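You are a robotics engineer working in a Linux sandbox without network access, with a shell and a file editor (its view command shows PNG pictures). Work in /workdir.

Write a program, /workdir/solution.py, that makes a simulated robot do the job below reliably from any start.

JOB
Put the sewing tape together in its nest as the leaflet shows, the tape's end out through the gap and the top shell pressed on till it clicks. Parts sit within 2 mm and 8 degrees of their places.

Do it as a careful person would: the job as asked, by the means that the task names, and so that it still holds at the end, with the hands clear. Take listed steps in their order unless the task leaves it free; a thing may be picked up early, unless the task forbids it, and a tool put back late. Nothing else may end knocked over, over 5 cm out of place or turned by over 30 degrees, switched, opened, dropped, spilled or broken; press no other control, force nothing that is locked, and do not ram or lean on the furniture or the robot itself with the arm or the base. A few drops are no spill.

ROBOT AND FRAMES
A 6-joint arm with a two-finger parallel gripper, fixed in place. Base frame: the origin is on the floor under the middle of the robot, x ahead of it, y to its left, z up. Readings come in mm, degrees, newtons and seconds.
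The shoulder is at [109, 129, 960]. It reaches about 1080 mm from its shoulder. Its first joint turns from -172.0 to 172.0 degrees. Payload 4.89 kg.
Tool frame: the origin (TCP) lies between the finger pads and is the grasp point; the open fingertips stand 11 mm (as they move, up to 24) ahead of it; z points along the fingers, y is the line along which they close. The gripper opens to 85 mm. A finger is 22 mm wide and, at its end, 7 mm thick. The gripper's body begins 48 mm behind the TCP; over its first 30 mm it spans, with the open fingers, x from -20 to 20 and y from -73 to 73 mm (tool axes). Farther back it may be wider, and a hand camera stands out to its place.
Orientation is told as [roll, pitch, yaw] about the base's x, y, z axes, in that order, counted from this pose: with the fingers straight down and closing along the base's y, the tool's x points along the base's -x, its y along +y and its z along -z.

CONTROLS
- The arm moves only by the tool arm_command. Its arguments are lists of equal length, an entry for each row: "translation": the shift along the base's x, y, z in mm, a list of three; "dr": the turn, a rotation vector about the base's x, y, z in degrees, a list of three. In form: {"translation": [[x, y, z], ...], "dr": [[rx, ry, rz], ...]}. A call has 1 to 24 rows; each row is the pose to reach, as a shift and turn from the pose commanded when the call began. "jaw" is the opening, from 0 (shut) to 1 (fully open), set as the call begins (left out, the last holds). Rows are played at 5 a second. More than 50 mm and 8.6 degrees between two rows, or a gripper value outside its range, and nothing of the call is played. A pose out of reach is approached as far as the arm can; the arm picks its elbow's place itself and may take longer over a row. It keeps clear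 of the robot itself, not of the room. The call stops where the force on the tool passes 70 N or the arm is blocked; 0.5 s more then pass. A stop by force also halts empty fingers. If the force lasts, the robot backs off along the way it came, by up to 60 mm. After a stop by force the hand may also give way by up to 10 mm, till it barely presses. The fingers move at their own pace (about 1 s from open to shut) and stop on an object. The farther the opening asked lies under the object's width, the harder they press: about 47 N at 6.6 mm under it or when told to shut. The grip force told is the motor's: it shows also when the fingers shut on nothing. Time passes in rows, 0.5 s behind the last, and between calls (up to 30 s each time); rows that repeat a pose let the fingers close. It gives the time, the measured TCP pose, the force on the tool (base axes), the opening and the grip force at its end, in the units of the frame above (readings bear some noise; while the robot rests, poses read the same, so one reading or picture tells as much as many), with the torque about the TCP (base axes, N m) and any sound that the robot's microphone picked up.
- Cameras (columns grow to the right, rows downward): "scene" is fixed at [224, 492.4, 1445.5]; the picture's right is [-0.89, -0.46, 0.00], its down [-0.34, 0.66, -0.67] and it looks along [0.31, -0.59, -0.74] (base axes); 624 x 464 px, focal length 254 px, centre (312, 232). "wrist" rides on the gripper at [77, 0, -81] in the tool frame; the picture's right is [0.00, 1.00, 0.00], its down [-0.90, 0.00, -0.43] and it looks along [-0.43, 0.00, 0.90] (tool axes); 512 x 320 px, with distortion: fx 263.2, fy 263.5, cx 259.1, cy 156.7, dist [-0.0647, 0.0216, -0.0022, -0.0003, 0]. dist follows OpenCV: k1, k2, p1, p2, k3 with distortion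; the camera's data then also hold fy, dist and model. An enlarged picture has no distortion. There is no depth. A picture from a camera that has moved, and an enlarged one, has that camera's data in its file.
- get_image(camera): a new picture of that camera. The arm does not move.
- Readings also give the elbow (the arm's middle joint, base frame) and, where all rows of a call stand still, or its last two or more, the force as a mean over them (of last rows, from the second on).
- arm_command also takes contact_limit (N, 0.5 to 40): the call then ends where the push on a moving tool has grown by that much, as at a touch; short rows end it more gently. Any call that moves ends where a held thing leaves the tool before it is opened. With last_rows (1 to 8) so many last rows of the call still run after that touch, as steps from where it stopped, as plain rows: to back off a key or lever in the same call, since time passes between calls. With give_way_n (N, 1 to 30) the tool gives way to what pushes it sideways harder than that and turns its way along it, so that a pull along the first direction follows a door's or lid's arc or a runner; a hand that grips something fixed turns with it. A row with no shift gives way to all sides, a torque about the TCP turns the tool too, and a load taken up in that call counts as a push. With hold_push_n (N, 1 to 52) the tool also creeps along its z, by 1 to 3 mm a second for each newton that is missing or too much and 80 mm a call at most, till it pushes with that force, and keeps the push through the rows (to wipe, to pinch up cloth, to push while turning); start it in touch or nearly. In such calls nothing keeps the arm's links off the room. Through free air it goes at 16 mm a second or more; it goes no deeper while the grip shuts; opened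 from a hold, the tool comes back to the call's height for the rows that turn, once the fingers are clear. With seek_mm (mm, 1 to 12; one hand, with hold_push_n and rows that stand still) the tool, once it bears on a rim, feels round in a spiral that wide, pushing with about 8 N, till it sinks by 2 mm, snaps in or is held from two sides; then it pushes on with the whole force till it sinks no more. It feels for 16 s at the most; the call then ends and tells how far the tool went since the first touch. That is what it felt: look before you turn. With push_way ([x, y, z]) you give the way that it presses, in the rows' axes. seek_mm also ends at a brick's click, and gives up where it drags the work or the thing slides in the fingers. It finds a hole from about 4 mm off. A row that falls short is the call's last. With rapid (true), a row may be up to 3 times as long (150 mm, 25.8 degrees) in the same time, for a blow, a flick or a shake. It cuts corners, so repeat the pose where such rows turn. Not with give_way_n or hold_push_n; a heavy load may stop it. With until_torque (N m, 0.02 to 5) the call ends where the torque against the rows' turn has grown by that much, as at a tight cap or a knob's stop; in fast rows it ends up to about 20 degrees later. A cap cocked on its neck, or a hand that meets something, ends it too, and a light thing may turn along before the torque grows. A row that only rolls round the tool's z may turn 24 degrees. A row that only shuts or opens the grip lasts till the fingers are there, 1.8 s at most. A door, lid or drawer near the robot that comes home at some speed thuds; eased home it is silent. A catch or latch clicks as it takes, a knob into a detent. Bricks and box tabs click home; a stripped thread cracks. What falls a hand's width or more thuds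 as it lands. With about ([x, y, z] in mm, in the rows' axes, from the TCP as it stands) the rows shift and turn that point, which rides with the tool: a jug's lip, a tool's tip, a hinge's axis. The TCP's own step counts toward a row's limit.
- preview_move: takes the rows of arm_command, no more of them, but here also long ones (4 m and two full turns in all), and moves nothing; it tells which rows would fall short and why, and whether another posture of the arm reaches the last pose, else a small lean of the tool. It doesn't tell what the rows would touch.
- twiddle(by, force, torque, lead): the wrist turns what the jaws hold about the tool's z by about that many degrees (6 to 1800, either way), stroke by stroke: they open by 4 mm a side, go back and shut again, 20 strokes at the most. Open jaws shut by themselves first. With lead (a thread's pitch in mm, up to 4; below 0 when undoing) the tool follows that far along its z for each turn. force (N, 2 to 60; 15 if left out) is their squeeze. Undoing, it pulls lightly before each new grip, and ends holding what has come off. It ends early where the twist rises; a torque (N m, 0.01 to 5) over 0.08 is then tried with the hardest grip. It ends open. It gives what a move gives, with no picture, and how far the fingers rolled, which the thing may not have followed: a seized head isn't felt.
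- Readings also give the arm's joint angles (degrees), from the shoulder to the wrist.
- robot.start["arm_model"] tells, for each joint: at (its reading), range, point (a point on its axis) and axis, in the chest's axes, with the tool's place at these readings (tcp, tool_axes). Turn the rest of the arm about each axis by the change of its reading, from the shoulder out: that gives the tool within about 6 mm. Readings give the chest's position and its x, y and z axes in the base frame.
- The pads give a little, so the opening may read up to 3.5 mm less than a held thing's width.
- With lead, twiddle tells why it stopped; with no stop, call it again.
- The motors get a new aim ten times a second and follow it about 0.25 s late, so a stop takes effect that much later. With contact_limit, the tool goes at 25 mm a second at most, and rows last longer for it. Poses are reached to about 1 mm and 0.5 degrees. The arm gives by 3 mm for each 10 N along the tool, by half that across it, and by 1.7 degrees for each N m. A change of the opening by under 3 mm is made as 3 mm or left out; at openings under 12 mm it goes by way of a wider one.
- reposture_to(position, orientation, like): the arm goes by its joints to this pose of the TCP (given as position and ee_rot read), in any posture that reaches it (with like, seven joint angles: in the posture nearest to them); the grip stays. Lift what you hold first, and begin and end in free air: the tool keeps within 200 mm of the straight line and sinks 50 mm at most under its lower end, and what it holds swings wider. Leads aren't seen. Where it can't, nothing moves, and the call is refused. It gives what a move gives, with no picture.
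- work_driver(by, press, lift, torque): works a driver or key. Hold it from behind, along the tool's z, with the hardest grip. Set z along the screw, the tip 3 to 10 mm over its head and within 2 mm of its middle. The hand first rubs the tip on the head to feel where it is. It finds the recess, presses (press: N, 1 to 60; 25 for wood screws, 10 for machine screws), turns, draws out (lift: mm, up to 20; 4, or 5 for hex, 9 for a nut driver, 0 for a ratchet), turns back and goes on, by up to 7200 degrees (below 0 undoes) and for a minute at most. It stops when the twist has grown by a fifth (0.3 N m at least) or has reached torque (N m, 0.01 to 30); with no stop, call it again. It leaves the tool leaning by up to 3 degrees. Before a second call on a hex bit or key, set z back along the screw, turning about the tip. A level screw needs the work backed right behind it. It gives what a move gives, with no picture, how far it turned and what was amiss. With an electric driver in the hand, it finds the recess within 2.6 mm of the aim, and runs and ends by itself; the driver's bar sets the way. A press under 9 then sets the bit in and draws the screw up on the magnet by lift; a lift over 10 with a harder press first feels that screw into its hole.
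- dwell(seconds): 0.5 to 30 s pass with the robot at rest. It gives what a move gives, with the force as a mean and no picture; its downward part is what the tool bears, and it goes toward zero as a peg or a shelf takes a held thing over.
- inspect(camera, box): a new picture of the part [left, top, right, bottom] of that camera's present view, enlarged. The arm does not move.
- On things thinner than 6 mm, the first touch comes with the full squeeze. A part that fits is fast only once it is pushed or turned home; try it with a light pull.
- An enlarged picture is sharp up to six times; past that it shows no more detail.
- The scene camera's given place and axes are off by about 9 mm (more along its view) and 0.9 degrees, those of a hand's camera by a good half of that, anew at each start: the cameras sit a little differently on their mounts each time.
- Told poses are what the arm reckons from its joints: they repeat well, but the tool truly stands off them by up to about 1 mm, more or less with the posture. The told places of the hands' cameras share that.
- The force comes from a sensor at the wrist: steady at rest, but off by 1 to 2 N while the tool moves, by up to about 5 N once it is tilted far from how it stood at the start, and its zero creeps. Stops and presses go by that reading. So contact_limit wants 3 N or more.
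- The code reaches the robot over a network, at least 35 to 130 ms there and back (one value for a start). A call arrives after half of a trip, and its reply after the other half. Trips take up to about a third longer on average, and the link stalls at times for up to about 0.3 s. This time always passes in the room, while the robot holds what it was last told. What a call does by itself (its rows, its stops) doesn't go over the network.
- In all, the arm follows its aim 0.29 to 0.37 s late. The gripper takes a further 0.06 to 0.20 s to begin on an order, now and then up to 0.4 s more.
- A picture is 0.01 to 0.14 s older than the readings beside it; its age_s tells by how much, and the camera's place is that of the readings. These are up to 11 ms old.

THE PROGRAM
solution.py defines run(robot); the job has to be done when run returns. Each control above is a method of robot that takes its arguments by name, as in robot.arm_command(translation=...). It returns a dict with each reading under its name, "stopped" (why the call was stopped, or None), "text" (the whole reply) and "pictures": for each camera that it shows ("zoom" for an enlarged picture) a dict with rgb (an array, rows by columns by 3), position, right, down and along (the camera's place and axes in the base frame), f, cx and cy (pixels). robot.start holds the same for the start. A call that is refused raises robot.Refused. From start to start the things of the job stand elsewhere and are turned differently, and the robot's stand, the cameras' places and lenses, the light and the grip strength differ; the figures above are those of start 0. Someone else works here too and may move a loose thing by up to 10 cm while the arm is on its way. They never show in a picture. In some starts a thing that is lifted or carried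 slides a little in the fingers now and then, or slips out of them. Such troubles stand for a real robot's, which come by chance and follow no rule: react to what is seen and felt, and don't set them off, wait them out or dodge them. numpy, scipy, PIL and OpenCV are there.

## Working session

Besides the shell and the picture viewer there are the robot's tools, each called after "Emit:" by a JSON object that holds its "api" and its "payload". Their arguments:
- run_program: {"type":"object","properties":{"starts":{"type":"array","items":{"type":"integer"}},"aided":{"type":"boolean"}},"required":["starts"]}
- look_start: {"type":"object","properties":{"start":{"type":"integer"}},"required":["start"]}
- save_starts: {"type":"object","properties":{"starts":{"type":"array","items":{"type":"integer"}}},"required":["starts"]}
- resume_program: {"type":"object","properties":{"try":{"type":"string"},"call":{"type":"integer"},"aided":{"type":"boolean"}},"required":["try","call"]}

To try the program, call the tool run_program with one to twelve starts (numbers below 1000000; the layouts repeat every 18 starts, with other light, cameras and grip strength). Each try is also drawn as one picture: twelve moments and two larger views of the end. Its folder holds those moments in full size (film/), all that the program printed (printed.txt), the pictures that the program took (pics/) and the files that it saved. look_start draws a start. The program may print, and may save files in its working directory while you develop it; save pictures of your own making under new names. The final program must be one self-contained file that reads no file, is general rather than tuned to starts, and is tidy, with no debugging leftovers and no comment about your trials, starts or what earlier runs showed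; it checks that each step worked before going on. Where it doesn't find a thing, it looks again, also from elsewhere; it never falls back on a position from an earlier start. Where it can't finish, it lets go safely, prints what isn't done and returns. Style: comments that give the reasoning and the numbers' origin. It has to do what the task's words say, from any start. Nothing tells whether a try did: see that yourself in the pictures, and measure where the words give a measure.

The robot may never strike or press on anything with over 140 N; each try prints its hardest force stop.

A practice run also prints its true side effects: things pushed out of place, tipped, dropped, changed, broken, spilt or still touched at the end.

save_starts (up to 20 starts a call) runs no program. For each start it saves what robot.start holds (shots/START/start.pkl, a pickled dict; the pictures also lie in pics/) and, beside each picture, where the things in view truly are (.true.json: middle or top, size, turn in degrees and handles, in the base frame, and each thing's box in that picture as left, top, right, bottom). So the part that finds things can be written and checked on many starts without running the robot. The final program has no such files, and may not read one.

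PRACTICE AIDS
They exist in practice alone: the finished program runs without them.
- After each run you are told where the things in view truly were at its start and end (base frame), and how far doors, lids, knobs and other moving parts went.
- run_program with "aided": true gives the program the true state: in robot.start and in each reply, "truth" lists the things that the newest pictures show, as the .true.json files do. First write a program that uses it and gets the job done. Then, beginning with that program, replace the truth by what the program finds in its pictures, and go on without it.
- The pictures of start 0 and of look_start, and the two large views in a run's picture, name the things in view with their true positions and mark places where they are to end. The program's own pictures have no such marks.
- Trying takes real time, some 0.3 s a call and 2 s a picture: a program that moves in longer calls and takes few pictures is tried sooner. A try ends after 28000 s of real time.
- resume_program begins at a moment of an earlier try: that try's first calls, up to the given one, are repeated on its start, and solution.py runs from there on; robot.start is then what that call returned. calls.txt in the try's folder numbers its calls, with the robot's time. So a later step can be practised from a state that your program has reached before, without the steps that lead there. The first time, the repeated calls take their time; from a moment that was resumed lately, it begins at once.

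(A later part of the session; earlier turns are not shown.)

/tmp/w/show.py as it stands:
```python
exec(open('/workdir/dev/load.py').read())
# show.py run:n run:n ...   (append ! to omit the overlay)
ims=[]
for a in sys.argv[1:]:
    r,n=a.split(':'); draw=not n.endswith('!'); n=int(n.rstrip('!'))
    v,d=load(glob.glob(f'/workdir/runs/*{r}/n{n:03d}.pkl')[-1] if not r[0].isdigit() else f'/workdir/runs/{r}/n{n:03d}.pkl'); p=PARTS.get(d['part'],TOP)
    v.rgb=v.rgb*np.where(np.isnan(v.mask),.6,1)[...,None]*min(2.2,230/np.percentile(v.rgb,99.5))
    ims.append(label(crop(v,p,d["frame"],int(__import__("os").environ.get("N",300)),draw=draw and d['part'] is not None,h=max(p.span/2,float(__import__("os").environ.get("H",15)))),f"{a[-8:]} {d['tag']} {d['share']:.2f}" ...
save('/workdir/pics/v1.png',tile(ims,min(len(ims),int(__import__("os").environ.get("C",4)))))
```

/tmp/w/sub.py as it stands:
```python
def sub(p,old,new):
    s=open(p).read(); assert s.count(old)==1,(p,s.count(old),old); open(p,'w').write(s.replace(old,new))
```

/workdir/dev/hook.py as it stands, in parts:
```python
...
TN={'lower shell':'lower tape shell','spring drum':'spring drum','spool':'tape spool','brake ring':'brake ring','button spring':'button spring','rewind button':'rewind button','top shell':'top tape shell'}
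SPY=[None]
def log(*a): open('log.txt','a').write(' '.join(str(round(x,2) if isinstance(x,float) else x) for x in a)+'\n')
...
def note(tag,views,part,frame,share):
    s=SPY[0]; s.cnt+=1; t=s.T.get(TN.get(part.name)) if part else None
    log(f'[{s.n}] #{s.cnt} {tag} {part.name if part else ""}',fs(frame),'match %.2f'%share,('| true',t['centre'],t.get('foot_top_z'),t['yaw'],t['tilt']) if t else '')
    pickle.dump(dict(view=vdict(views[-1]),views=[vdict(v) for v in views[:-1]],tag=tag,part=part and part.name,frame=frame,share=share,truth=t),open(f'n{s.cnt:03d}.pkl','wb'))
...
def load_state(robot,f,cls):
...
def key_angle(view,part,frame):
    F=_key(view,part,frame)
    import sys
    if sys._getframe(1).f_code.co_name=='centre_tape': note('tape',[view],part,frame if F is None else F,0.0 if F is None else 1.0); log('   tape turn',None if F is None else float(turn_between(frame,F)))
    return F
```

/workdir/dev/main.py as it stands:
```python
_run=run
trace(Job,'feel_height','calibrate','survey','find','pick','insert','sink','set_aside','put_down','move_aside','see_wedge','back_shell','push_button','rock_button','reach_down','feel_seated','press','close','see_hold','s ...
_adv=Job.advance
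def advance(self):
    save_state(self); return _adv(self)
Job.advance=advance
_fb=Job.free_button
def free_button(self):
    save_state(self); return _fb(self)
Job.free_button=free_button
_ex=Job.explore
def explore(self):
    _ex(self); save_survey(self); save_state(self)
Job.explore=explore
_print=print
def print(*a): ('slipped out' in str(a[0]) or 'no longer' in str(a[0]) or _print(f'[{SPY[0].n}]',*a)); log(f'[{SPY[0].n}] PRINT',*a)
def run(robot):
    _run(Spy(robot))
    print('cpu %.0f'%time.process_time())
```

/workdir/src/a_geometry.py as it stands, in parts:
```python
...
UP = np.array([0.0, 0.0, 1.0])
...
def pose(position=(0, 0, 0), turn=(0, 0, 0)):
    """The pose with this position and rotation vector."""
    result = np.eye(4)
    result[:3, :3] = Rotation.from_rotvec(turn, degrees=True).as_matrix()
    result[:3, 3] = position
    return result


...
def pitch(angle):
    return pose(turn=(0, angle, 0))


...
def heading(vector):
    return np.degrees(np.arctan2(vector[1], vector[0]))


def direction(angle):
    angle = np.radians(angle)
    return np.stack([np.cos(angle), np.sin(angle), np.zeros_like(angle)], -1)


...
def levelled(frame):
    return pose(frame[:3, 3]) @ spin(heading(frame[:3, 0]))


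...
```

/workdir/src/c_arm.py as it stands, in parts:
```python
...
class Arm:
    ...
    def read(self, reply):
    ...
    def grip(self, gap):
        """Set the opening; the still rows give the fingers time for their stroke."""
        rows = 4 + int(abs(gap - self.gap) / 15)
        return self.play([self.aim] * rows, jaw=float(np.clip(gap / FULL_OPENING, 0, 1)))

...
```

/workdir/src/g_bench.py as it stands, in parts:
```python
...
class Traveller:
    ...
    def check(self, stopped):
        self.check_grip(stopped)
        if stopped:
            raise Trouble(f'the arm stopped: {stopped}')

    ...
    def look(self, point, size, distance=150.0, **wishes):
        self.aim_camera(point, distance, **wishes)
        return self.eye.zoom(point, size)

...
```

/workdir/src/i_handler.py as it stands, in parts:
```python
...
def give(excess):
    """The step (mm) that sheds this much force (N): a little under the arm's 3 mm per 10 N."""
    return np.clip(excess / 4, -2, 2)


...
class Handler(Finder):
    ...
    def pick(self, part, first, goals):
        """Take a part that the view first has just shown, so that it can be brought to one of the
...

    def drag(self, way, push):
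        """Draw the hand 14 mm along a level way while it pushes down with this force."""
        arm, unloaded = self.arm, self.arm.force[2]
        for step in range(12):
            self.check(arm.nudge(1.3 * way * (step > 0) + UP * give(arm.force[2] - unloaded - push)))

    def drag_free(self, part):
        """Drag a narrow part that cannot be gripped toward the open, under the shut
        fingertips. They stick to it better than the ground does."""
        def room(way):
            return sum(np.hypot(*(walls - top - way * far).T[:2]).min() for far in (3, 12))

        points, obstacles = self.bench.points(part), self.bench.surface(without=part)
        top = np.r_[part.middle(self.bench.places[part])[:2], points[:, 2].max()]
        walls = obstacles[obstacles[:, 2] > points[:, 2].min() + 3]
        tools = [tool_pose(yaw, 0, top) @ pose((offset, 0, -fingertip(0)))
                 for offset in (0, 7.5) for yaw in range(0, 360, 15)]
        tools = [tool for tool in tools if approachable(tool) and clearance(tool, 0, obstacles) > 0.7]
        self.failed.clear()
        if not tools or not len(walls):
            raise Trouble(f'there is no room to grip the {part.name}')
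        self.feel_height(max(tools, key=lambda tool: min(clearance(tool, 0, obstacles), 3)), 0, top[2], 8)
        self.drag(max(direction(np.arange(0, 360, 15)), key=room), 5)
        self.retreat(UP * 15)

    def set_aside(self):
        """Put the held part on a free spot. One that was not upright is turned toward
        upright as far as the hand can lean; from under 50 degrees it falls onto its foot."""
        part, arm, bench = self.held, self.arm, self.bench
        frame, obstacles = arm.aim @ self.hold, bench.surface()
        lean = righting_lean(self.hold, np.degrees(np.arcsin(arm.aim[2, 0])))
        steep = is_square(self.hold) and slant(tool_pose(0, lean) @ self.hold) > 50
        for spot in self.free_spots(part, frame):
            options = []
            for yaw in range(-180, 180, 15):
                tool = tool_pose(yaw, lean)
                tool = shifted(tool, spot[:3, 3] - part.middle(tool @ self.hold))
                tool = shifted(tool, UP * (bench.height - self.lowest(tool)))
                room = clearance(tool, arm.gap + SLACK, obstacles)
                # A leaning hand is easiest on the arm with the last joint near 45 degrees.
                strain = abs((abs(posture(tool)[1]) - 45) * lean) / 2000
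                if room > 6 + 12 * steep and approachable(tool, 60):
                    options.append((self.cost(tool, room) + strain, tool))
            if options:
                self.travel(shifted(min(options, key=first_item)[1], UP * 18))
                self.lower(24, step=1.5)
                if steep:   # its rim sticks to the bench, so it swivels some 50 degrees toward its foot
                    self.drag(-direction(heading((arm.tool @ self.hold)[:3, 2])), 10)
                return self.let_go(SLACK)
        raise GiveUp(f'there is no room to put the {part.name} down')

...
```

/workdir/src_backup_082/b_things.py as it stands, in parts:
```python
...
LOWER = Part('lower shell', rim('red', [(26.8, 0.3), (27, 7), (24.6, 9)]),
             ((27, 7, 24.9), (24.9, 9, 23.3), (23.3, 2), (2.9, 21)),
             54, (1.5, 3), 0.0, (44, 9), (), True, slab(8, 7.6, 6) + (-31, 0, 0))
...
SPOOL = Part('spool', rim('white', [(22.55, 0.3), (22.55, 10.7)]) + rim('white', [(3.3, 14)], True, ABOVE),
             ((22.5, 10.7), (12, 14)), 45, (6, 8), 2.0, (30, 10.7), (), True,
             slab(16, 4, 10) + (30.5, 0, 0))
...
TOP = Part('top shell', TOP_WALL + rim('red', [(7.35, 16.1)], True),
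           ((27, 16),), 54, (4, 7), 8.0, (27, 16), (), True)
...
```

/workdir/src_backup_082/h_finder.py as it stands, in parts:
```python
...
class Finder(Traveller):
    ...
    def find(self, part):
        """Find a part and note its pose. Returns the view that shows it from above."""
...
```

Emit:
{"api": "run_program", "payload": {"starts": [139,140,141,142,143,144,145,146,147,149,150,151], "aided": true}}

```text
start 139: the program ran to its end; ended at 1245 s after 703 calls; force stops 0; side effects: none; picture: runs/086_start139/film.png
truly, at the start (base frame, mm): lower tape shell middle [687.0, 371.0, 740.0], turned 32.0 degrees; spring drum middle [813.0, 102.0, 734.0], turned 86.0 degrees; tape spool middle [458.0, 270.0, 737.0], turned -2.0 degrees; rewind button middle [740.0, 158.0, 747.0], turned -96.0 degrees; top tape shell middle [755.0, 170.0, 738.0], turned -56.0 degrees
truly, at the end (base frame, mm): lower tape shell middle [661.0, 273.0, 752.0], turned 1.0 degrees; tape spool middle [661.0, 262.0, 751.0], turned -2.0 degrees; rewind button middle [661.0, 270.0, 765.0], turned 58.0 degrees; top tape shell middle [661.0, 270.0, 757.0], turned 1.0 degrees; small parts board middle [835.0, 326.0, 741.0], turned -36.0 degrees; sewing tape leaflet middle [668.0, 549.0, 863.0], turned -7.0 degrees; press ram middle [1077.0, 327.0, 797.0], turned 0.0 degrees; eyelet die middle [1077.0, 265.0, 754.0], turned 0.0 degrees
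[702] The sewing tape is put together and its top shell is pressed home.
[703] cpu 109

start 140: the program ran to its end; ended at 4462 s after 2897 calls; force stops 0; side effects: none; picture: runs/086_start140/film.png
truly, at the start (base frame, mm): lower tape shell middle [701.0, 27.0, 740.0], turned 111.0 degrees; spring drum middle [569.0, 122.0, 734.0], turned -97.0 degrees; tape spool middle [587.0, 259.0, 737.0], turned -9.0 degrees; brake ring middle [919.0, 185.0, 751.0], turned 11.0 degrees; rewind button middle [568.0, 6.0, 735.0], turned 97.0 degrees; top tape shell middle [669.0, 274.0, 738.0], turned 23.0 degrees
truly, at the end (base frame, mm): 
 again
[1089] the spool has slid in the fingers; trying again
[1160] the spool does not go in; trying again
[1231] the spool does not go in; trying again
[1274] the spool has slid in the fingers; trying again
[1345] the spool does not go in; trying again
[1363] the spool has slid in the fingers; trying again
[1381] the spool has slid in the fingers; trying again
[1411] the spool has slid in the fingers; trying again
[1429] the spool has slid in the fingers; trying again
[1447] the spool has slid in the fingers; trying again
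[1518] the spool does not go in; trying again
[1548] the spool has slid in the fingers; trying again
[1566] the spool has slid in the fingers; trying again
[1584] the spool has slid in the fingers; trying again
[1602] the spool has slid in the fingers; trying again
[1723] the spool does not go in; trying again
[1741] the spool has slid in the fingers; trying again
[1781] the spool has slid in the fingers; trying again
[1870] the spool does not go in; trying again
[1888] the spool has slid in the fingers; trying again
[1906] the spool has slid in the fingers; trying again
[1924] the spool has slid in the fingers; trying again
[1954] the spool has slid in the fingers; trying again
[1972] the spool has slid in the fingers; trying again
[1990] the spool has slid in the fingers; trying again
[2008] the spool has slid in the fingers; trying again
[2038] the spool has slid in the fingers; trying again
[2094] the spool has slid in the fingers; trying again
[2165] the spool does not go in; trying again
[2276] the spool does not go in; trying again
[2369] the spool does not go in; trying again
[2440] the spool does not go in; trying again
[2458] the spool has slid in the fingers; trying again
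[2489] the spool has slid in the fingers; trying again
[2505] the spool has slid in the fingers; trying again
[2523] the spool has slid in the fingers; trying again
[2541] the spool has slid in the fingers; trying again
[2571] the spool has slid in the fingers; trying again
[2589] the spool has slid in the fingers; trying again
[2607] the spool has slid in the fingers; trying again
[2678] the spool does not go in; trying again
[2720] the spool has slid in the fingers; trying again
[2791] the spool does not go in; trying again
[2809] the spool has slid in the fingers; trying again
[2892] the spool does not go in; trying again
[2892] Stopped: fitting the parts did not work. Not fitted: spool, brake ring, button spring, rewind button, top shell.
[2897] cpu 213

start 141: the program ran to its end; ended at 998 s after 601 calls; force stops 0; side effects: none; picture: runs/086_start141/film.png
truly, at the start (base frame, mm): lower tape shell middle [666.0, 141.0, 740.0], turned 127.0 degrees; spring drum middle [927.0, 335.0, 734.0], turned 58.0 degrees; tape spool middle [555.0, 168.0, 737.0], turned 122.0 degrees; brake ring middle [850.0, 287.0, 751.0], turned 9.0 degrees; rewind button middle [871.0, 371.0, 735.0], turned -161.0 degrees; top tape shell middle [439.0, 274.0, 738.0], turned 3.0 degrees
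truly, at the end (base frame, mm): lower tape shell middle [660.0, 274.0, 752.0], turned 1.0 degrees; tape spool middle [660.0, 262.0, 751.0], turned 2.0 degrees; rewind button middle [660.0, 270.0, 765.0], turned 104.0 degrees; top tape shell middle [660.0, 270.0, 757.0], turned 0.0 degrees; small parts board middle [829.0, 256.0, 741.0], turned 9.0 degrees; sewing tape leaflet middle [751.0, 513.0, 863.0], turned -5.0 degrees; press ram middle [1077.0, 327.0, 797.0], turned 0.0 degrees
[600] The sewing tape is put together and its top shell is pressed home.
[601] cpu 98

start 142: the program ran to its end; ended at 873 s after 542 calls; force stops 0; side effects: none; picture: runs/086_start142/film.png
truly, at the start (base frame, mm): lower tape shell middle [595.0, 101.0, 740.0], turned -142.0 degrees; spring drum middle [703.0, 361.0, 734.0], turned -151.0 degrees; tape spool middle [493.0, 263.0, 737.0], turned 160.0 degrees; rewind button middle [791.0, 360.0, 735.0], turned 169.0 degrees; top tape shell middle [687.0, 140.0, 738.0], turned -8.0 degrees; sewing tape leaflet middle [689.0, 538.0, 863.0], turned 8.0 degrees; door lever middle [189.0, 772.0, 1021.0], turned to -0.0 degrees (shut 0.0, open 40.0)
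truly, at the end (base frame, mm): lower tape shell middle [711.0, 274.0, 752.0], turned 0.0 degrees; tape spool middle [711.0, 262.0, 751.0], turned 0.0 degrees; rewind button middle [711.0, 270.0, 765.0], turned -168.0 degrees; top tape shell middle [711.0, 270.0, 757.0], turned 1.0 degrees; small parts board middle [867.0, 238.0, 741.0], turned -4.0 degrees; sewing tape leaflet middle [689.0, 538.0, 863.0], turned 8.0 degrees; press ram middle [1127.0, 327.0, 797.0], turned 0.0 degrees
truly, parts that move: door lever turns from 0 (shut) to 40 (open) degrees: -0 at the start, -0 to -0 on the way, -0 at the end
[541] The sewing tape is put together and its top shell is pressed home.
[542] cpu 107

start 143: the program ran to its end; ended at 1210 s after 718 calls; force stops 0; side effects: none; picture: runs/086_start143/film.png
truly, at the start (base frame, mm): lower tape shell middle [646.0, 11.0, 740.0], turned -172.0 degrees; spring drum middle [964.0, 15.0, 734.0], turned 130.0 degrees; tape spool middle [792.0, 10.0, 737.0], turned 156.0 degrees; button spring middle [692.0, 256.0, 733.0], turned 8.0 degrees; top tape shell middle [576.0, 180.0, 738.0], turned -138.0 degrees
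truly, at the end (base frame, mm): lower tape shell middle [711.0, 124.0, 752.0], turned 0.0 degrees; tape spool middle [710.0, 113.0, 751.0], turned -1.0 degrees; rewind button middle [711.0, 120.0, 765.0], turned -103.0 degrees; top tape shell middle [711.0, 120.0, 757.0], turned 0.0 degrees; small parts board middle [887.0, 137.0, 741.0], turned -15.0 degrees; sewing tape leaflet middle [661.0, 408.0, 863.0], turned 9.0 degrees; press ram middle [1127.0, 177.0, 797.0], turned 0.0 degrees; eyelet die middle [1127.0, 115.0, 754.0], turned 0.0 degrees
truly, parts that move: light switch rocker turns from -7 (shut) to 7 (open) degrees: 7 at the start, 7 to 7 on the way, 7 at the end
[194] the lower shell has slid in the fingers; trying again
[717] The sewing tape is put together and its top shell is pressed home.
[718] cpu 154

start 144: the program ran to its end; ended at 914 s after 511 calls; force stops 0; side effects: none; picture: runs/086_start144/film.png
truly, at the start (base frame, mm): lower tape shell middle [594.0, 137.0, 740.0], turned 180.0 degrees; spring drum middle [544.0, 367.0, 734.0], turned 76.0 degrees; tape spool middle [491.0, 222.0, 737.0], turned -20.0 degrees; brake ring middle [853.0, 294.0, 751.0], turned -5.0 degrees; rewind button middle [726.0, 98.0, 735.0], turned 55.0 degrees; top tape shell middle [488.0, 117.0, 738.0], turned 122.0 degrees
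truly, at the end (base frame, mm): lower tape shell middle [661.0, 274.0, 752.0], turned 0.0 degrees; tape spool middle [661.0, 263.0, 751.0], turned 1.0 degrees; rewind button middle [661.0, 270.0, 765.0], turned -18.0 degrees; top tape shell middle [661.0, 270.0, 757.0], turned 0.0 degrees; small parts board middle [825.0, 268.0, 741.0], turned -5.0 degrees; sewing tape leaflet middle [601.0, 536.0, 863.0], turned -4.0 degrees; press ram middle [1077.0, 327.0, 797.0], turned 0.0 degrees
[461] the top shell has slid in the fingers; trying again
[510] The sewing tape is put together and its top shell is pressed home.
[511] cpu 104

start 145: the program ran to its end; ended at 684 s after 410 calls; force stops 0; side effects: none; picture: runs/086_start145/film.png
truly, at the start (base frame, mm): lower tape shell middle [660.0, 48.0, 740.0], turned -105.0 degrees; spring drum middle [610.0, 148.0, 734.0], turned 63.0 degrees; tape spool middle [525.0, 179.0, 737.0], turned -96.0 degrees; brake ring middle [897.0, 128.0, 751.0], turned 34.0 degrees; rewind button middle [515.0, 108.0, 735.0], turned 54.0 degrees; top tape shell middle [611.0, 285.0, 738.0], turned -80.0 degrees
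truly, at the end (base frame, mm): lower tape shell middle [710.0, 173.0, 752.0], turned 0.0 degrees; tape spool middle [710.0, 162.0, 751.0], turned -2.0 degrees; rewind button middle [710.0, 169.0, 765.0], turned 25.0 degrees; top tape shell middle [710.0, 170.0, 757.0], turned -1.0 degrees; small parts board middle [892.0, 91.0, 741.0], turned 34.0 degrees; sewing tape leaflet middle [767.0, 440.0, 863.0], turned 1.0 degrees; press ram middle [1127.0, 227.0, 797.0], turned 0.0 degrees; eyelet die middle [1127.0, 165.0, 754.0], turned 0.0 degrees
[409] The sewing tape is put together and its top shell is pressed home.
[410] cpu 100

start 146: the program ran to its end; ended at 919 s after 544 calls; force stops 0; side effects: none; picture: runs/086_start146/film.png
truly, at the start (base frame, mm): lower tape shell middle [758.0, 8.0, 740.0], turned 180.0 degrees; spring drum middle [767.0, 256.0, 734.0], turned 30.0 degrees; tape spool middle [598.0, 229.0, 737.0], turned -109.0 degrees; top tape shell middle [590.0, 85.0, 738.0], turned 176.0 degrees; door lever middle [239.0, 672.0, 1021.0], turned to -0.0 degrees (shut 0.0, open 40.0); sewing tape leaflet middle [809.0, 437.0, 863.0], turned -9.0 degrees
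truly, at the end (base frame, mm): lower tape shell middle [761.0, 173.0, 752.0], turned 0.0 degrees; tape spool middle [761.0, 162.0, 751.0], turned -1.0 degrees; rewind button middle [761.0, 170.0, 765.0], turned -133.0 degrees; top tape shell middle [761.0, 170.0, 757.0], turned 1.0 degrees; small parts board middle [887.0, 221.0, 741.0], turned 11.0 degrees; sewing tape leaflet middle [809.0, 437.0, 863.0], turned -9.0 degrees; press ram middle [1177.0, 227.0, 797.0], turned 0.0 degrees
truly, parts that move: door lever turns from 0 (shut) to 40 (open) degrees: -0 at the start, -0 to -0 on the way, -0 at the end
[543] The sewing tape is put together and its top shell is pressed home.
[544] cpu 115

start 147: the program ran to its end; ended at 1395 s after 805 calls; force stops 0; side effects: none; picture: runs/086_start147/film.png
truly, at the start (base frame, mm): lower tape shell middle [469.0, 361.0, 740.0], turned -141.0 degrees; spring drum middle [650.0, 370.0, 734.0], turned 165.0 degrees; tape spool middle [508.0, 187.0, 737.0], turned 16.0 degrees; brake ring middle [836.0, 272.0, 751.0], turned -14.0 degrees; rewind button middle [675.0, 344.0, 735.0], turned 53.0 degrees; top tape shell middle [649.0, 148.0, 738.0], turned 135.0 degrees; door lever middle [139.0, 772.0, 1021.0], turned to -0.0 degrees (shut 0.0, open 40.0); sewing tape leaflet middle [606.0, 533.0, 863.0], turned -4.0 degrees; light switch rocker middle [500.0, 733.0, 1193.0], turned to 7.0 degrees (shut -7.0, open 7.0)
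truly, at the end (base frame, mm): lower tape shell middle [660.0, 273.0, 752.0], turned 0.0 degrees; tape spool middle [660.0, 262.0, 751.0], turned -3.0 degrees; rewind button middle [661.0, 269.0, 765.0], turned 113.0 degrees; top tape shell middle [660.0, 269.0, 757.0], turned -4.0 degrees; small parts board middle [805.0, 251.0, 741.0], turned -14.0 degrees; sewing tape leaflet middle [606.0, 533.0, 863.0], turned -4.0 degrees; press ram middle [1077.0, 327.0, 797.0], turned 0.0 degrees; eyelet die middle [1077.0, 265.0, 754.0], turned 0.0 degrees
truly, parts that move: door lever turns from 0 (shut) to 40 (open) degrees: -0 at the start, -0 to -0 on the way, -0 at the end; light switch rocker turns from -7 (shut) to 7 (open) degrees: 7 at the start, 7 to 7 on the way, 7 at the end
[533] the button spring does not go in; trying again
[804] The sewing tape is put together and its top shell is pressed home.
[805] cpu 155

start 149: the program ran to its end; ended at 875 s after 518 calls; force stops 0; side effects: none; picture: runs/086_start149/film.png
truly, at the start (base frame, mm): lower tape shell middle [574.0, 227.0, 740.0], turned 167.0 degrees; spring drum middle [465.0, 251.0, 734.0], turned -37.0 degrees; tape spool middle [694.0, 166.0, 737.0], turned 67.0 degrees; brake ring middle [883.0, 322.0, 751.0], turned 0.0 degrees; rewind button middle [771.0, 222.0, 735.0], turned -108.0 degrees; top tape shell middle [477.0, 414.0, 738.0], turned -143.0 degrees; sewing tape leaflet middle [658.0, 584.0, 863.0], turned 3.0 degrees; light switch rocker middle [500.0, 783.0, 1193.0], turned to 7.0 degrees (shut -7.0, open 7.0)
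truly, at the end (base frame, mm): lower tape shell middle [661.0, 323.0, 752.0], turned 1.0 degrees; tape spool middle [660.0, 312.0, 751.0], turned 1.0 degrees; rewind button middle [660.0, 320.0, 765.0], turned 159.0 degrees; top tape shell middle [661.0, 320.0, 757.0], turned 0.0 degrees; small parts board middle [858.0, 294.0, 741.0], turned 0.0 degrees; sewing tape leaflet middle [658.0, 584.0, 863.0], turned 3.0 degrees; press ram middle [1077.0, 377.0, 797.0], turned 0.0 degrees; eyelet die middle [1077.0, 315.0, 754.0], turned 0.0 degrees
truly, parts that move: light switch rocker turns from -7 (shut) to 7 (open) degrees: 7 at the start, 7 to 7 on the way, 7 at the end
[517] The sewing tape is put together and its top shell is pressed home.
[518] cpu 111

start 150: the program ran to its end; ended at 966 s after 548 calls; force stops 0; side effects: none; picture: runs/086_start150/film.png
truly, at the start (base frame, mm): lower tape shell middle [573.0, 120.0, 740.0], turned 97.0 degrees; spring drum middle [593.0, 321.0, 734.0], turned 99.0 degrees; tape spool middle [574.0, 256.0, 737.0], turned 116.0 degrees; brake ring middle [974.0, 332.0, 751.0], turned -12.0 degrees; button spring middle [675.0, 255.0, 733.0], turned 166.0 degrees; rewind button middle [869.0, 171.0, 735.0], turned 26.0 degrees; top tape shell middle [762.0, 182.0, 738.0], turned -102.0 degrees
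truly, at the end (base frame, mm): lower tape shell middle [760.0, 274.0, 752.0], turned 1.0 degrees; tape spool middle [760.0, 263.0, 751.0], turned -1.0 degrees; rewind button middle [760.0, 270.0, 765.0], turned -63.0 degrees; top tape shell middle [760.0, 270.0, 757.0], turned -1.0 degrees; small parts board middle [944.0, 309.0, 741.0], turned -12.0 degrees; sewing tape leaflet middle [730.0, 535.0, 863.0], turned -10.0 degrees; press ram middle [1177.0, 327.0, 797.0], turned 0.0 degrees; eyelet die middle [1177.0, 265.0, 754.0], turned 0.0 degrees
[547] The sewing tape is put together and its top shell is pressed home.
[548] cpu 107

start 151: the program ran to its end; ended at 837 s after 495 calls; force stops 0; side effects: none; picture: runs/086_start151/film.png
truly, at the start (base frame, mm): lower tape shell middle [757.0, 64.0, 740.0], turned 128.0 degrees; tape spool middle [660.0, 116.0, 737.0], turned -41.0 degrees; top tape shell middle [851.0, 78.0, 738.0], turned -46.0 degrees; door lever middle [289.0, 722.0, 1021.0], turned to -0.0 degrees (shut 0.0, open 40.0); light switch rocker middle [650.0, 683.0, 1193.0], turned to 7.0 degrees (shut -7.0, open 7.0); sewing tape leaflet middle [773.0, 469.0, 863.0], turned 6.0 degrees
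truly, at the end (base frame, mm): lower tape shell middle [811.0, 223.0, 752.0], turned 0.0 degrees; tape spool middle [811.0, 213.0, 751.0], turned -1.0 degrees; rewind button middle [811.0, 220.0, 765.0], turned -93.0 degrees; top tape shell middle [811.0, 220.0, 757.0], turned 0.0 degrees; small parts board middle [982.0, 150.0, 741.0], turned 27.0 degrees; sewing tape leaflet middle [773.0, 469.0, 863.0], turned 6.0 degrees; press ram middle [1227.0, 277.0, 797.0], turned 0.0 degrees
truly, parts that move: door lever turns from 0 (shut) to 40 (open) degrees: -0 at the start, -0 to -0 on the way, -0 at the end; light switch rocker turns from -7 (shut) to 7 (open) degrees: 7 at the start, 7 to 7 on the way, 7 at the end
[332] the brake ring does not go in; trying again
[494] The sewing tape is put together and its top shell is pressed home.
[495] cpu 91
```

```bash
cd /workdir; grep -n "DROP" runs/086_start140/log.txt; grep -E "spool" runs/086_start140/log.txt | grep -E "true|DROP|PRINT" | sed -E "s/\('\| true',/T/" | cut -c1-170 | head -40; grep -h -E "twisted|tape turn" runs/086_start*/log.txt | tr '\n' ' ' | sed 's/PRINT//g; s/ tape turn//g'
```

```text
83:[98] DROP lower shell [704.38  26.87 744.89]
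254:[223] DROP spring drum [665.91 191.34 770.88]
327:[265] DROP spool [678.4  218.68 770.47]
[77] #12 rec1 spool [588.93 266.05 734.44] yaw -0.0 slant 0.1 match 0.50 T [587.0, 259.0, 737.0], [730.0, 744.0], -9.0, 0)
[77] #13 rec1 spool [588.86 265.95 730.32] yaw -0.0 slant 0.2 match 0.98 T [587.0, 259.0, 737.0], [730.0, 744.0], -9.0, 0)
[172] #49 rec1 spool [588.98 265.91 729.88] yaw -100.0 slant 0.1 match 0.97 T [587.0, 259.0, 737.0], [730.0, 744.0], -9.0, 0)
[172] #50 rec1 spool [588.98 265.89 730.02] yaw -0.0 slant 0.1 match 0.97 T [587.0, 259.0, 737.0], [730.0, 744.0], -9.0, 0)
[255] #80 rec1 spool [588.63 265.1  730.07] yaw -99.9 slant 0.1 match 0.99 T [587.0, 259.0, 737.0], [730.0, 744.0], -9.0, 0)
[255] #81 rec1 spool [588.63 265.09 730.1 ] yaw 0.0 slant 0.1 match 0.98 T [587.0, 259.0, 737.0], [730.0, 744.0], -9.0, 0)
[259] #82 confirm spool [588.72 265.11 730.6 ] yaw -100.0 slant 0.0 match 0.40 T [587.0, 259.0, 737.0], [730.0, 744.0], -9.0, 0)
[259] #83 confirm spool [588.95 265.93 729.74] yaw -100.0 slant 0.7 match 0.95 T [587.0, 259.0, 737.0], [730.0, 744.0], -9.0, 0)
[265] DROP spool [678.4  218.68 770.47]
[266] PRINT the spool slipped out of the fingers; trying again
[269] #84 rec1 spool [677.93 216.12 729.85] yaw 0.0 slant 0.0 match 0.12 T [686.0, 250.0, 745.0], [723.0, 766.0], -12.0, 156)
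[269] #85 rec1 spool [683.16 238.87 745.05] yaw 0.0 slant 0.1 match 0.24 T [686.0, 250.0, 745.0], [723.0, 766.0], -12.0, 156)
[269] #86 rec48 spool [684.93 238.47 741.72] yaw 119.5 slant 10.5 match 0.49 T [686.0, 250.0, 745.0], [723.0, 766.0], -12.0, 156)
[273] #87 rec1 spool [684.55 241.12 739.25] yaw 0.0 slant 1.9 match 0.35 T [686.0, 250.0, 745.0], [723.0, 766.0], -12.0, 156)
[273] #88 rec1 spool [684.69 241.12 738.16] yaw 119.7 slant 5.5 match 0.33 T [686.0, 250.0, 745.0], [723.0, 766.0], -12.0, 156)
[273] #89 rec1 spool [683.85 243.71 737.94] yaw -58.5 slant 21.3 match 0.46 T [686.0, 250.0, 745.0], [723.0, 766.0], -12.0, 156)
[297] #90 rec1 spool [684.62 242.09 735.17] yaw 0.0 slant 0.3 match 0.35 T [686.0, 250.0, 745.0], [723.0, 766.0], -12.0, 156)
[297] #91 rec1 spool [684.55 242.29 736.96] yaw 0.0 slant 0.3 match 0.41 T [686.0, 250.0, 745.0], [723.0, 766.0], -12.0, 156)
[297] #92 rec48 spool [685.98 238.23 732.18] yaw 103.4 slant 20.6 match 0.52 T [686.0, 250.0, 745.0], [723.0, 766.0], -12.0, 156)
[301] #93 rec1 spool [684.62 241.77 737.82] yaw 0.0 slant 2.9 match 0.28 T [686.0, 250.0, 745.0], [723.0, 766.0], -12.0, 156)
[301] #94 rec1 spool [685.84 238.78 728.59] yaw 103.5 slant 18.4 match 0.31 T [686.0, 250.0, 745.0], [723.0, 766.0], -12.0, 156)
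[301] #95 rec1 spool [683.76 243.33 738.77] yaw -76.2 slant 23.3 match 0.44 T [686.0, 250.0, 745.0], [723.0, 766.0], -12.0, 156)
[304] #96 rec1 spool [684.19 242.04 751.64] yaw -0.0 slant 0.0 match 0.27 T [686.0, 250.0, 745.0], [723.0, 766.0], -12.0, 156)
[304] #97 rec1 spool [684.33 241.7  736.76] yaw 0.0 slant 0.4 match 0.41 T [686.0, 250.0, 745.0], [723.0, 766.0], -12.0, 156)
[304] #98 rec48 spool [684.92 240.6  737.47] yaw 150.5 slant 7.2 match 0.58 T [686.0, 250.0, 745.0], [723.0, 766.0], -12.0, 156)
[308] #99 rec1 spool [684.51 241.44 736.24] yaw 0.0 slant 2.8 match 0.26 T [686.0, 250.0, 745.0], [723.0, 766.0], -12.0, 156)
[308] #100 rec1 spool [685.07 240.7  736.41] yaw 150.5 slant 8.1 match 0.27 T [686.0, 250.0, 745.0], [723.0, 766.0], -12.0, 156)
[308] #101 rec1 spool [683.9  243.29 739.03] yaw -28.1 slant 16.6 match 0.31 T [686.0, 250.0, 745.0], [723.0, 766.0], -12.0, 156)
[312] #102 rec1 spool [653.44 306.94 752.98] yaw 0.0 slant 0.1 match 0.13 T [686.0, 250.0, 745.0], [723.0, 766.0], -12.0, 156)
[312] #103 rec1 spool [670.8  283.36 735.58] yaw -0.0 slant 0.1 match 0.22 T [686.0, 250.0, 745.0], [723.0, 766.0], -12.0, 156)
[312] #104 rec48 spool [663.73 284.95 759.37] yaw -31.2 slant 27.0 match 0.36 T [686.0, 250.0, 745.0], [723.0, 766.0], -12.0, 156)
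[315] #105 rec1 spool [712.71 221.14 736.71] yaw 0.0 slant 0.1 match 0.19 T [686.0, 250.0, 745.0], [723.0, 766.0], -12.0, 156)
[315] #106 rec1 spool [700.33 220.84 732.55] yaw -0.0 slant 0.0 match 0.15 T [686.0, 250.0, 745.0], [723.0, 766.0], -12.0, 156)
[315] #107 rec48 spool [699.92 214.29 735.73] yaw 91.1 slant 30.3 match 0.21 T [686.0, 250.0, 745.0], [723.0, 766.0], -12.0, 156)
[318] #108 rec1 spool [665.76 133.09 736.72] yaw 0.0 slant 0.0 match 0.15 T [686.0, 250.0, 745.0], [723.0, 766.0], -12.0, 156)
[318] #109 rec1 spool [682.37 146.71 765.17] yaw -0.0 slant 0.0 match 0.22 T [686.0, 250.0, 745.0], [723.0, 766.0], -12.0, 156)
[318] #110 rec48 spool [679.13 143.47 761.  ] yaw 45.0 slant 20.5 match 0.24 T [686.0, 250.0, 745.0], [723.0, 766.0], -12.0, 156)
[321] #111 rec1 spool [697.02 221.09 734.88] yaw 0.0 slant 0.0 match 0.17 T [686.0, 250.0, 745.0], [723.0, 766.0], -12.0, 156)
[321] #112 rec1 spool [685.05 240.92 737.51] yaw -0.0 slant 0.1 match 0.56 T [686.0, 250.0, 745.0], [723.0, 766.0], -12.0, 156)
[321] #113 rec48 spool [685.63 239.51 738.2 ] yaw 89.5 slant 6.7 match 0.62 T [686.0, 250.0, 745.0], [723.0, 766.0], -12.0, 156)
[629]  twisted -8    -5.49    0.43    -0.9    -0.31 [536]  twisted 5    4.76    2.31    4.32    2.21 [439]  twisted 8    8.34    1.39    0.82    2.19 [646]  twisted -8    -6.56    -0.84    -1.29    -1.24 [420]  twisted 12    11.14    0.3    0.7    0.46    1.37 [339]  twisted -8    -6.78    -0.39    -0.42    -0.64 [472]  twisted -12    -11.55    -0.67    0.49    -0.71 [747]  twisted -5    -5.59    -1.09    -0.53 [419]  twisted 12    12.35    1.62    1.12    1.29    1.22 [452]  twisted -8    -9.1    -1.82    -0.32    -0.35 [441]  twisted -5    -4.32    -0.45    0.15 
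```

```bash
cd /workdir && cat dev/t_flip.py dev/t_tumble.py | head -70; grep -E "rec1 spool" runs/086_start140/log.txt | grep -E ", 1(7|8)[0-9]\)" | awk 'NR%14==0' | sed -E "s/\('\| true',/T/" | cut -c1-150 | head -12
```

```text
def run(robot):
    arm=Arm(robot); np.set_printoptions(precision=1,suppress=True)
    def look():
        r=robot.get_image(camera='wrist')
        t=next((t for t in r['truth'] if t['name']=='rewind button'),None)
        return t
    def go(goal,h=70):
        arm.move(shifted(arm.aim,UP*max(0,730+h+24-arm.aim[2,3]))); arm.move(shifted(goal,UP*(arm.aim[2,3]-goal[2,3])),25); return arm.move(goal,10)
    tip=fingertip(20)
    def at(c,yaw,lean,inset=4.5):
        t=tool_pose(yaw,lean); return shifted(t,np.array(c,float)-transform(t,(inset-PAD,0,tip-inset)))
    arm.grip(27)
    arm.move(tool_pose(0,0,(700,345,860))); t=look(); print(t['centre'],t['tilt'])
    go(shifted(at(t['centre'][:2]+[738.2],0,0),UP*10)); arm.feel(-UP*10); arm.grip(16); print(arm.gap,arm.squeeze)
    spot=np.array([560,60,738.2])
    go(shifted(at(spot,0,0),UP*10)); arm.feel(-UP*12); arm.grip(27); arm.shift(UP*40)
    for l1,l2,F,n in ((-20,60,10,9),(-30,60,10,9),(-40,60,10,9)):
        t=look(); print('before',t['centre'],t['tilt'])
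        if t['tilt']<170: break
        go(shifted(at(t['centre'][:2]+[738.2],0,l1),UP*10),30); arm.feel(-UP*10); arm.grip(16); g=(arm.gap,arm.squeeze)
        go(shifted(at(spot,0,l2),UP*10),25); t=look(); print(l1,l2,g,'held',t and t['tilt']); f0=arm.force
        arm.feel(-UP*14); t=look(); print('touch',arm.tool[:3,3],arm.force,t and t['tilt'])
        for k in range(n):
            arm.nudge((1.3*(k>0),0,np.clip((arm.force[2]-f0[2]-F)/4,-2,2))); t=look(); print('  ',arm.tool[:3,3],arm.force-f0,arm.gap,arm.squeeze,t and t['tilt'])
        arm.grip(26); arm.rest(1); t=look(); print('released',t and (t['centre'],t['tilt']))
        arm.shift(UP*30); arm.move(tool_pose(0,0,spot+(20,0,90)))
def lay(job,part,spot,over=False):
    arm=job.arm; first=job.find(part); w=2*part.radius; tip=fingertip(w); inset=min(4.5,part.height/2)
    def plan(part,goals):
        F=job.bench.places[part]; obs=job.bench.surface(part)
        ts=[tool_pose(y,0) for y in range(0,360,15)]
        ts=[shifted(t,part.middle(F)-transform(t,(inset-PAD,0,tip-inset))) for t in ts]
        ts=[shifted(t,UP*max(0,F[2,3]+.6-job.lowest(t,w))) for t in ts]
        return min([t for t in ts if reachable(t) and reachable(shifted(t,UP*50))],key=lambda t:job.cost(t,clearance(t,w+6,obs)+.01))
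    job.plan=plan; job.pick(part,first,None); del job.plan
    t=tool_pose(0,64); t=shifted(t,np.array(spot)-part.middle(t@job.hold)); t=shifted(t,UP*(job.bench.height-job.lowest(t)))
    job.travel(shifted(t,UP*15)); job.lower(20); job.let_go(6)
def go_on(job,n,calls):
    try:
        while len(job.bench.seated)<n and SPY[0].n<calls:
            try: job.persist(job.advance,1,'x')
            except GiveUp as e:
                if 'x did not' not in str(e): raise
    except GiveUp as e: print(e)
def run(robot):
    job=load_state(robot,'/workdir/runs/044_start9/state_349.pkl',Job)
    lay(job,SPRING,(620,120,730)); go_on(job,5,520)
[600] #183 rec1 spool [710.32  43.87 731.16] yaw -90.2 slant 0.4 match 0.93 T [710.0, 38.0, 737.0], [730.0, 744.0], -178.0, 180)
[803] #243 rec1 spool [709.84  46.57 731.51] yaw -89.7 slant 0.4 match 0.93 T [710.0, 40.0, 737.0], [730.0, 744.0], -179.0, 180)
[1077] #298 rec1 spool [719.49  63.08 733.5 ] yaw -0.0 slant 0.2 match 0.67 T [720.0, 57.0, 737.0], [730.0, 744.0], -178.0, 180)
[1370] #352 rec1 spool [679.52  49.81 731.83] yaw -90.2 slant 0.5 match 0.82 T [679.0, 44.0, 737.0], [730.0, 744.0], -179.0, 180)
[1573] #412 rec1 spool [679.65  50.36 731.52] yaw -90.1 slant 0.4 match 0.88 T [679.0, 44.0, 737.0], [730.0, 744.0], -179.0, 180)
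[1769] #456 rec1 spool [619.16 186.09 732.93] yaw -0.0 slant 0.1 match 0.70 T [621.0, 180.0, 737.0], [730.0, 744.0], -164.0, 180)
[1943] #509 rec1 spool [679.21  50.16 731.78] yaw -0.0 slant 0.2 match 0.84 T [679.0, 44.0, 737.0], [730.0, 744.0], -180.0, 180)
[2082] #554 rec1 spool [660.1   63.33 732.46] yaw -0.0 slant 0.5 match 0.72 T [657.0, 58.0, 737.0], [730.0, 744.0], 157.0, 180)
[2376] #600 rec1 spool [709.39  43.74 731.02] yaw -90.3 slant 0.4 match 0.79 T [710.0, 37.0, 737.0], [730.0, 744.0], -178.0, 180)
[2578] #660 rec1 spool [680.13  50.27 731.45] yaw -90.4 slant 0.5 match 0.82 T [680.0, 44.0, 737.0], [730.0, 744.0], -180.0, 180)
[2828] #720 rec1 spool [708.65  45.45 731.55] yaw -90.3 slant 0.3 match 0.93 T [708.0, 39.0, 737.0], [730.0, 744.0], 180.0, 180)
```

```bash
cd /workdir && grep -E "see_hold spool|confirm spool" runs/086_start140/log.txt | sed -n '3,8p' | cut -c1-100; grep -E "rec1 (lower|top) shell" runs/086_start140/log.txt | head -4 | cut -c1-80; N=380 python3 /tmp/w/show.py '086_start140:81!' '086_start140:83!' '086_start140:183!' '086_start140:298!' '086_start140:86!' '086_start140:89!' '086_start140:6!' '086_start140:9!'
```

```text
[259] #83 confirm spool [588.95 265.93 729.74] yaw -100.0 slant 0.7 match 0.95 ('| true', [587.0, 25
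[351] > confirm spool
[353] #138 confirm spool [685.13 241.21 740.51] yaw 72.8 slant 0.0 match 0.24 ('| true', [686.0, 250
[353] #139 confirm spool [684.77 241.9  739.37] yaw 72.8 slant 1.0 match 0.30 ('| true', [686.0, 250
[361] > confirm spool
[363] #142 confirm spool [682.45 244.46 732.96] yaw 81.4 slant 0.0 match 0.36 ('| true', [683.0, 253
[66] #5 rec1 top shell [669.14 272.97 734.95] yaw -0.0 slant 0.0 match 0.50 ('| 
[66] #6 rec1 top shell [669.15 272.94 729.36] yaw 0.0 slant 0.3 match 0.99 ('| t
[71] #8 rec1 lower shell [703.12  27.41 734.9 ] yaw 0.0 slant 0.0 match 0.21 ('|
[71] #9 rec1 lower shell [704.12  27.58 730.17] yaw -0.0 slant 0.0 match 0.89 ('
```

View /workdir/pics/v1.png

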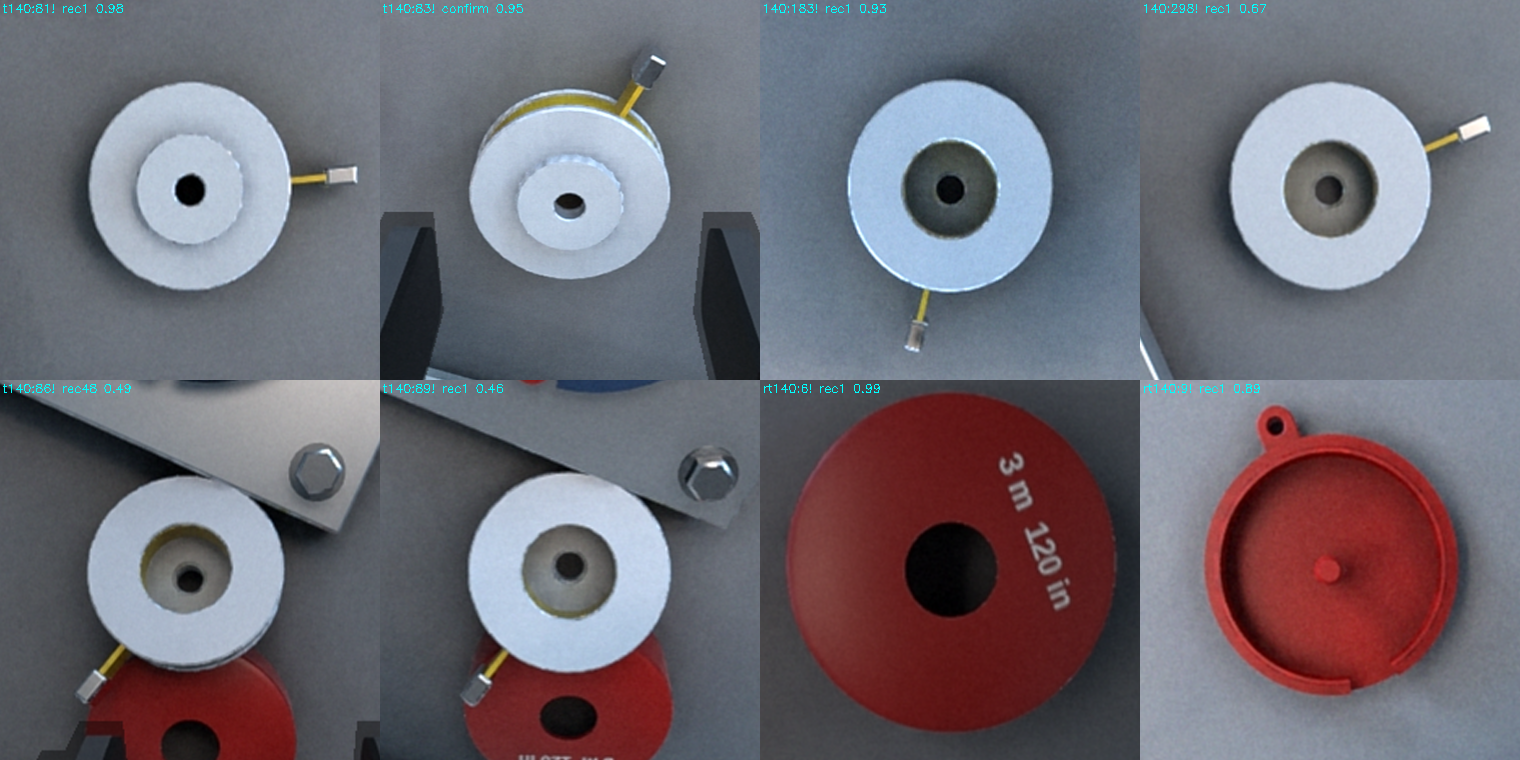

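```bash
cd /workdir && grep "state" runs/086_start145/log.txt | head -3; cat > /tmp/w/e3.py <<'EOF'
exec(open('/tmp/w/sub.py').read())
H='/workdir/src/i_handler.py'
sub(H,'''    def drag(self, way, push):
        """Draw the hand 14 mm along a level way while it pushes down with this force."""
        arm, unloaded = self.arm, self.arm.force[2]
        for step in range(12):
            self.check(arm.nudge(1.3 * way * (step > 0) + UP * give(arm.force[2] - unloaded - push)))
''','''    def drag(self, way, length, push):
        """Draw the hand this far along a level way while it pushes down with this force."""
        arm, unloaded = self.arm, self.arm.force[2]
        for step in range(round(length / 1.3) + 1):
            self.check(arm.nudge(1.3 * way * (step > 0) + UP * give(arm.force[2] - unloaded - push)))
''')
sub(H,"self.drag(max(direction(np.arange(0, 360, 15)), key=room), 5)","self.drag(max(direction(np.arange(0, 360, 15)), key=room), 14, 5)")
sub(H,"self.drag(-direction(heading((arm.tool @ self.hold)[:3, 2])), 10)","self.drag(-direction(heading((arm.tool @ self.hold)[:3, 2])), part.radius + 4, 10)")
EOF
python3 /tmp/w/e3.py; cat > dev/t_over.py <<'EOF'


# ======== development: turn the wide parts over ========
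def tilt(job,part):
    job.arm.robot.get_image(camera='wrist'); t=SPY[0].T.get(TN[part.name]); return t['centre'],t['tilt']
def turn_over(job,part):
    first=job.find(part); b=job.bench
    b.places[part]=levelled(b.places[part])@pose(UP*2*part.waist)@pitch(180)
    job.confirm=lambda p,f: True
    b.places[part][2,3]=b.height+2*part.waist
    tiers=part.tiers; part.tiers=tiers[:1]
    nudge=job.arm.nudge; k=[0]
    def spy(s):
        r=nudge(s); k[0]+=1
        if k[0]%4==1: log('   tilt',tilt(job,part))
        return r
    job.arm.nudge=spy
    try:
        ok=job.pick(part,first,None); print(part.name,'pick',ok,job.arm.gap,tilt(job,part))
        if ok: job.set_aside()
    except Trouble as e: print(e)
    finally: part.tiers=tiers; del job.confirm; del job.arm.nudge
    v=job.look(b.places[part][:3,3]*(1,1,0)+UP*(b.height+8),part.span+60); c,t=tilt(job,part); print(part.name,c,t)
    b.places[part]=pose((c[0],c[1],b.height))
    for kw in ({},dict(ray=32,lean=0)):
        job.arm.grip(85); note('over',[job.look(np.array(c),part.span+30,**kw)],part,b.places[part],0)
def run(robot):
    job=load_state(robot,'/workdir/runs/086_start145/state_%d.pkl'%N0,Job)
    for part in (TOP,LOWER,SPOOL): turn_over(job,part)
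EOF
n=$(grep "state" runs/086_start145/log.txt | sed -n 2p | awk '{print $2}'); echo "N0=$n" >> dev/t_over.py; echo $n; ./build.sh dev/hook.py dev/main.py dev/t_over.py
```

```text
   state 62
   state 85
   state 106
85
```

Emit:
{"api": "resume_program", "payload": {"try": "086_start145", "call": 85, "aided": true}}

```text
start 145: the program ran to its end; ended at 375 s after 172 calls; force stops 0; side effects: none; picture: runs/087_start145/film.png
truly, at the start (base frame, mm): lower tape shell middle [660.0, 48.0, 740.0], turned -105.0 degrees; spring drum middle [610.0, 148.0, 734.0], turned 63.0 degrees; tape spool middle [525.0, 179.0, 737.0], turned -96.0 degrees; brake ring middle [897.0, 128.0, 751.0], turned 34.0 degrees; rewind button middle [515.0, 108.0, 735.0], turned 54.0 degrees; top tape shell middle [611.0, 285.0, 738.0], turned -80.0 degrees
truly, at the end (base frame, mm): lower tape shell middle [678.0, 11.0, 754.0], turned 174.0 degrees; spring drum middle [610.0, 148.0, 734.0], turned 63.0 degrees; tape spool middle [584.0, 30.0, 737.0], turned -61.0 degrees; brake ring middle [897.0, 128.0, 751.0], turned 34.0 degrees; rewind button middle [515.0, 108.0, 735.0], turned 54.0 degrees; top tape shell middle [588.0, 208.0, 738.0], turned -153.0 degrees; small parts board middle [892.0, 91.0, 741.0], turned 34.0 degrees; sewing tape leaflet middle [767.0, 440.0, 863.0], turned 1.0 degrees
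[96] top shell pick True 54.1 ([611.0, 285.0, 753.0], 0)
[136] top shell [588.0, 208.0, 738.0] 180
[155] lower shell pick True 53.6 ([660.0, 48.0, 755.0], 0)
[195] lower shell [678.0, 11.0, 754.0] 94
[214] spool pick True 44.8 ([524.0, 179.0, 753.0], 0)
[249] spool [584.0, 30.0, 737.0] 0
```

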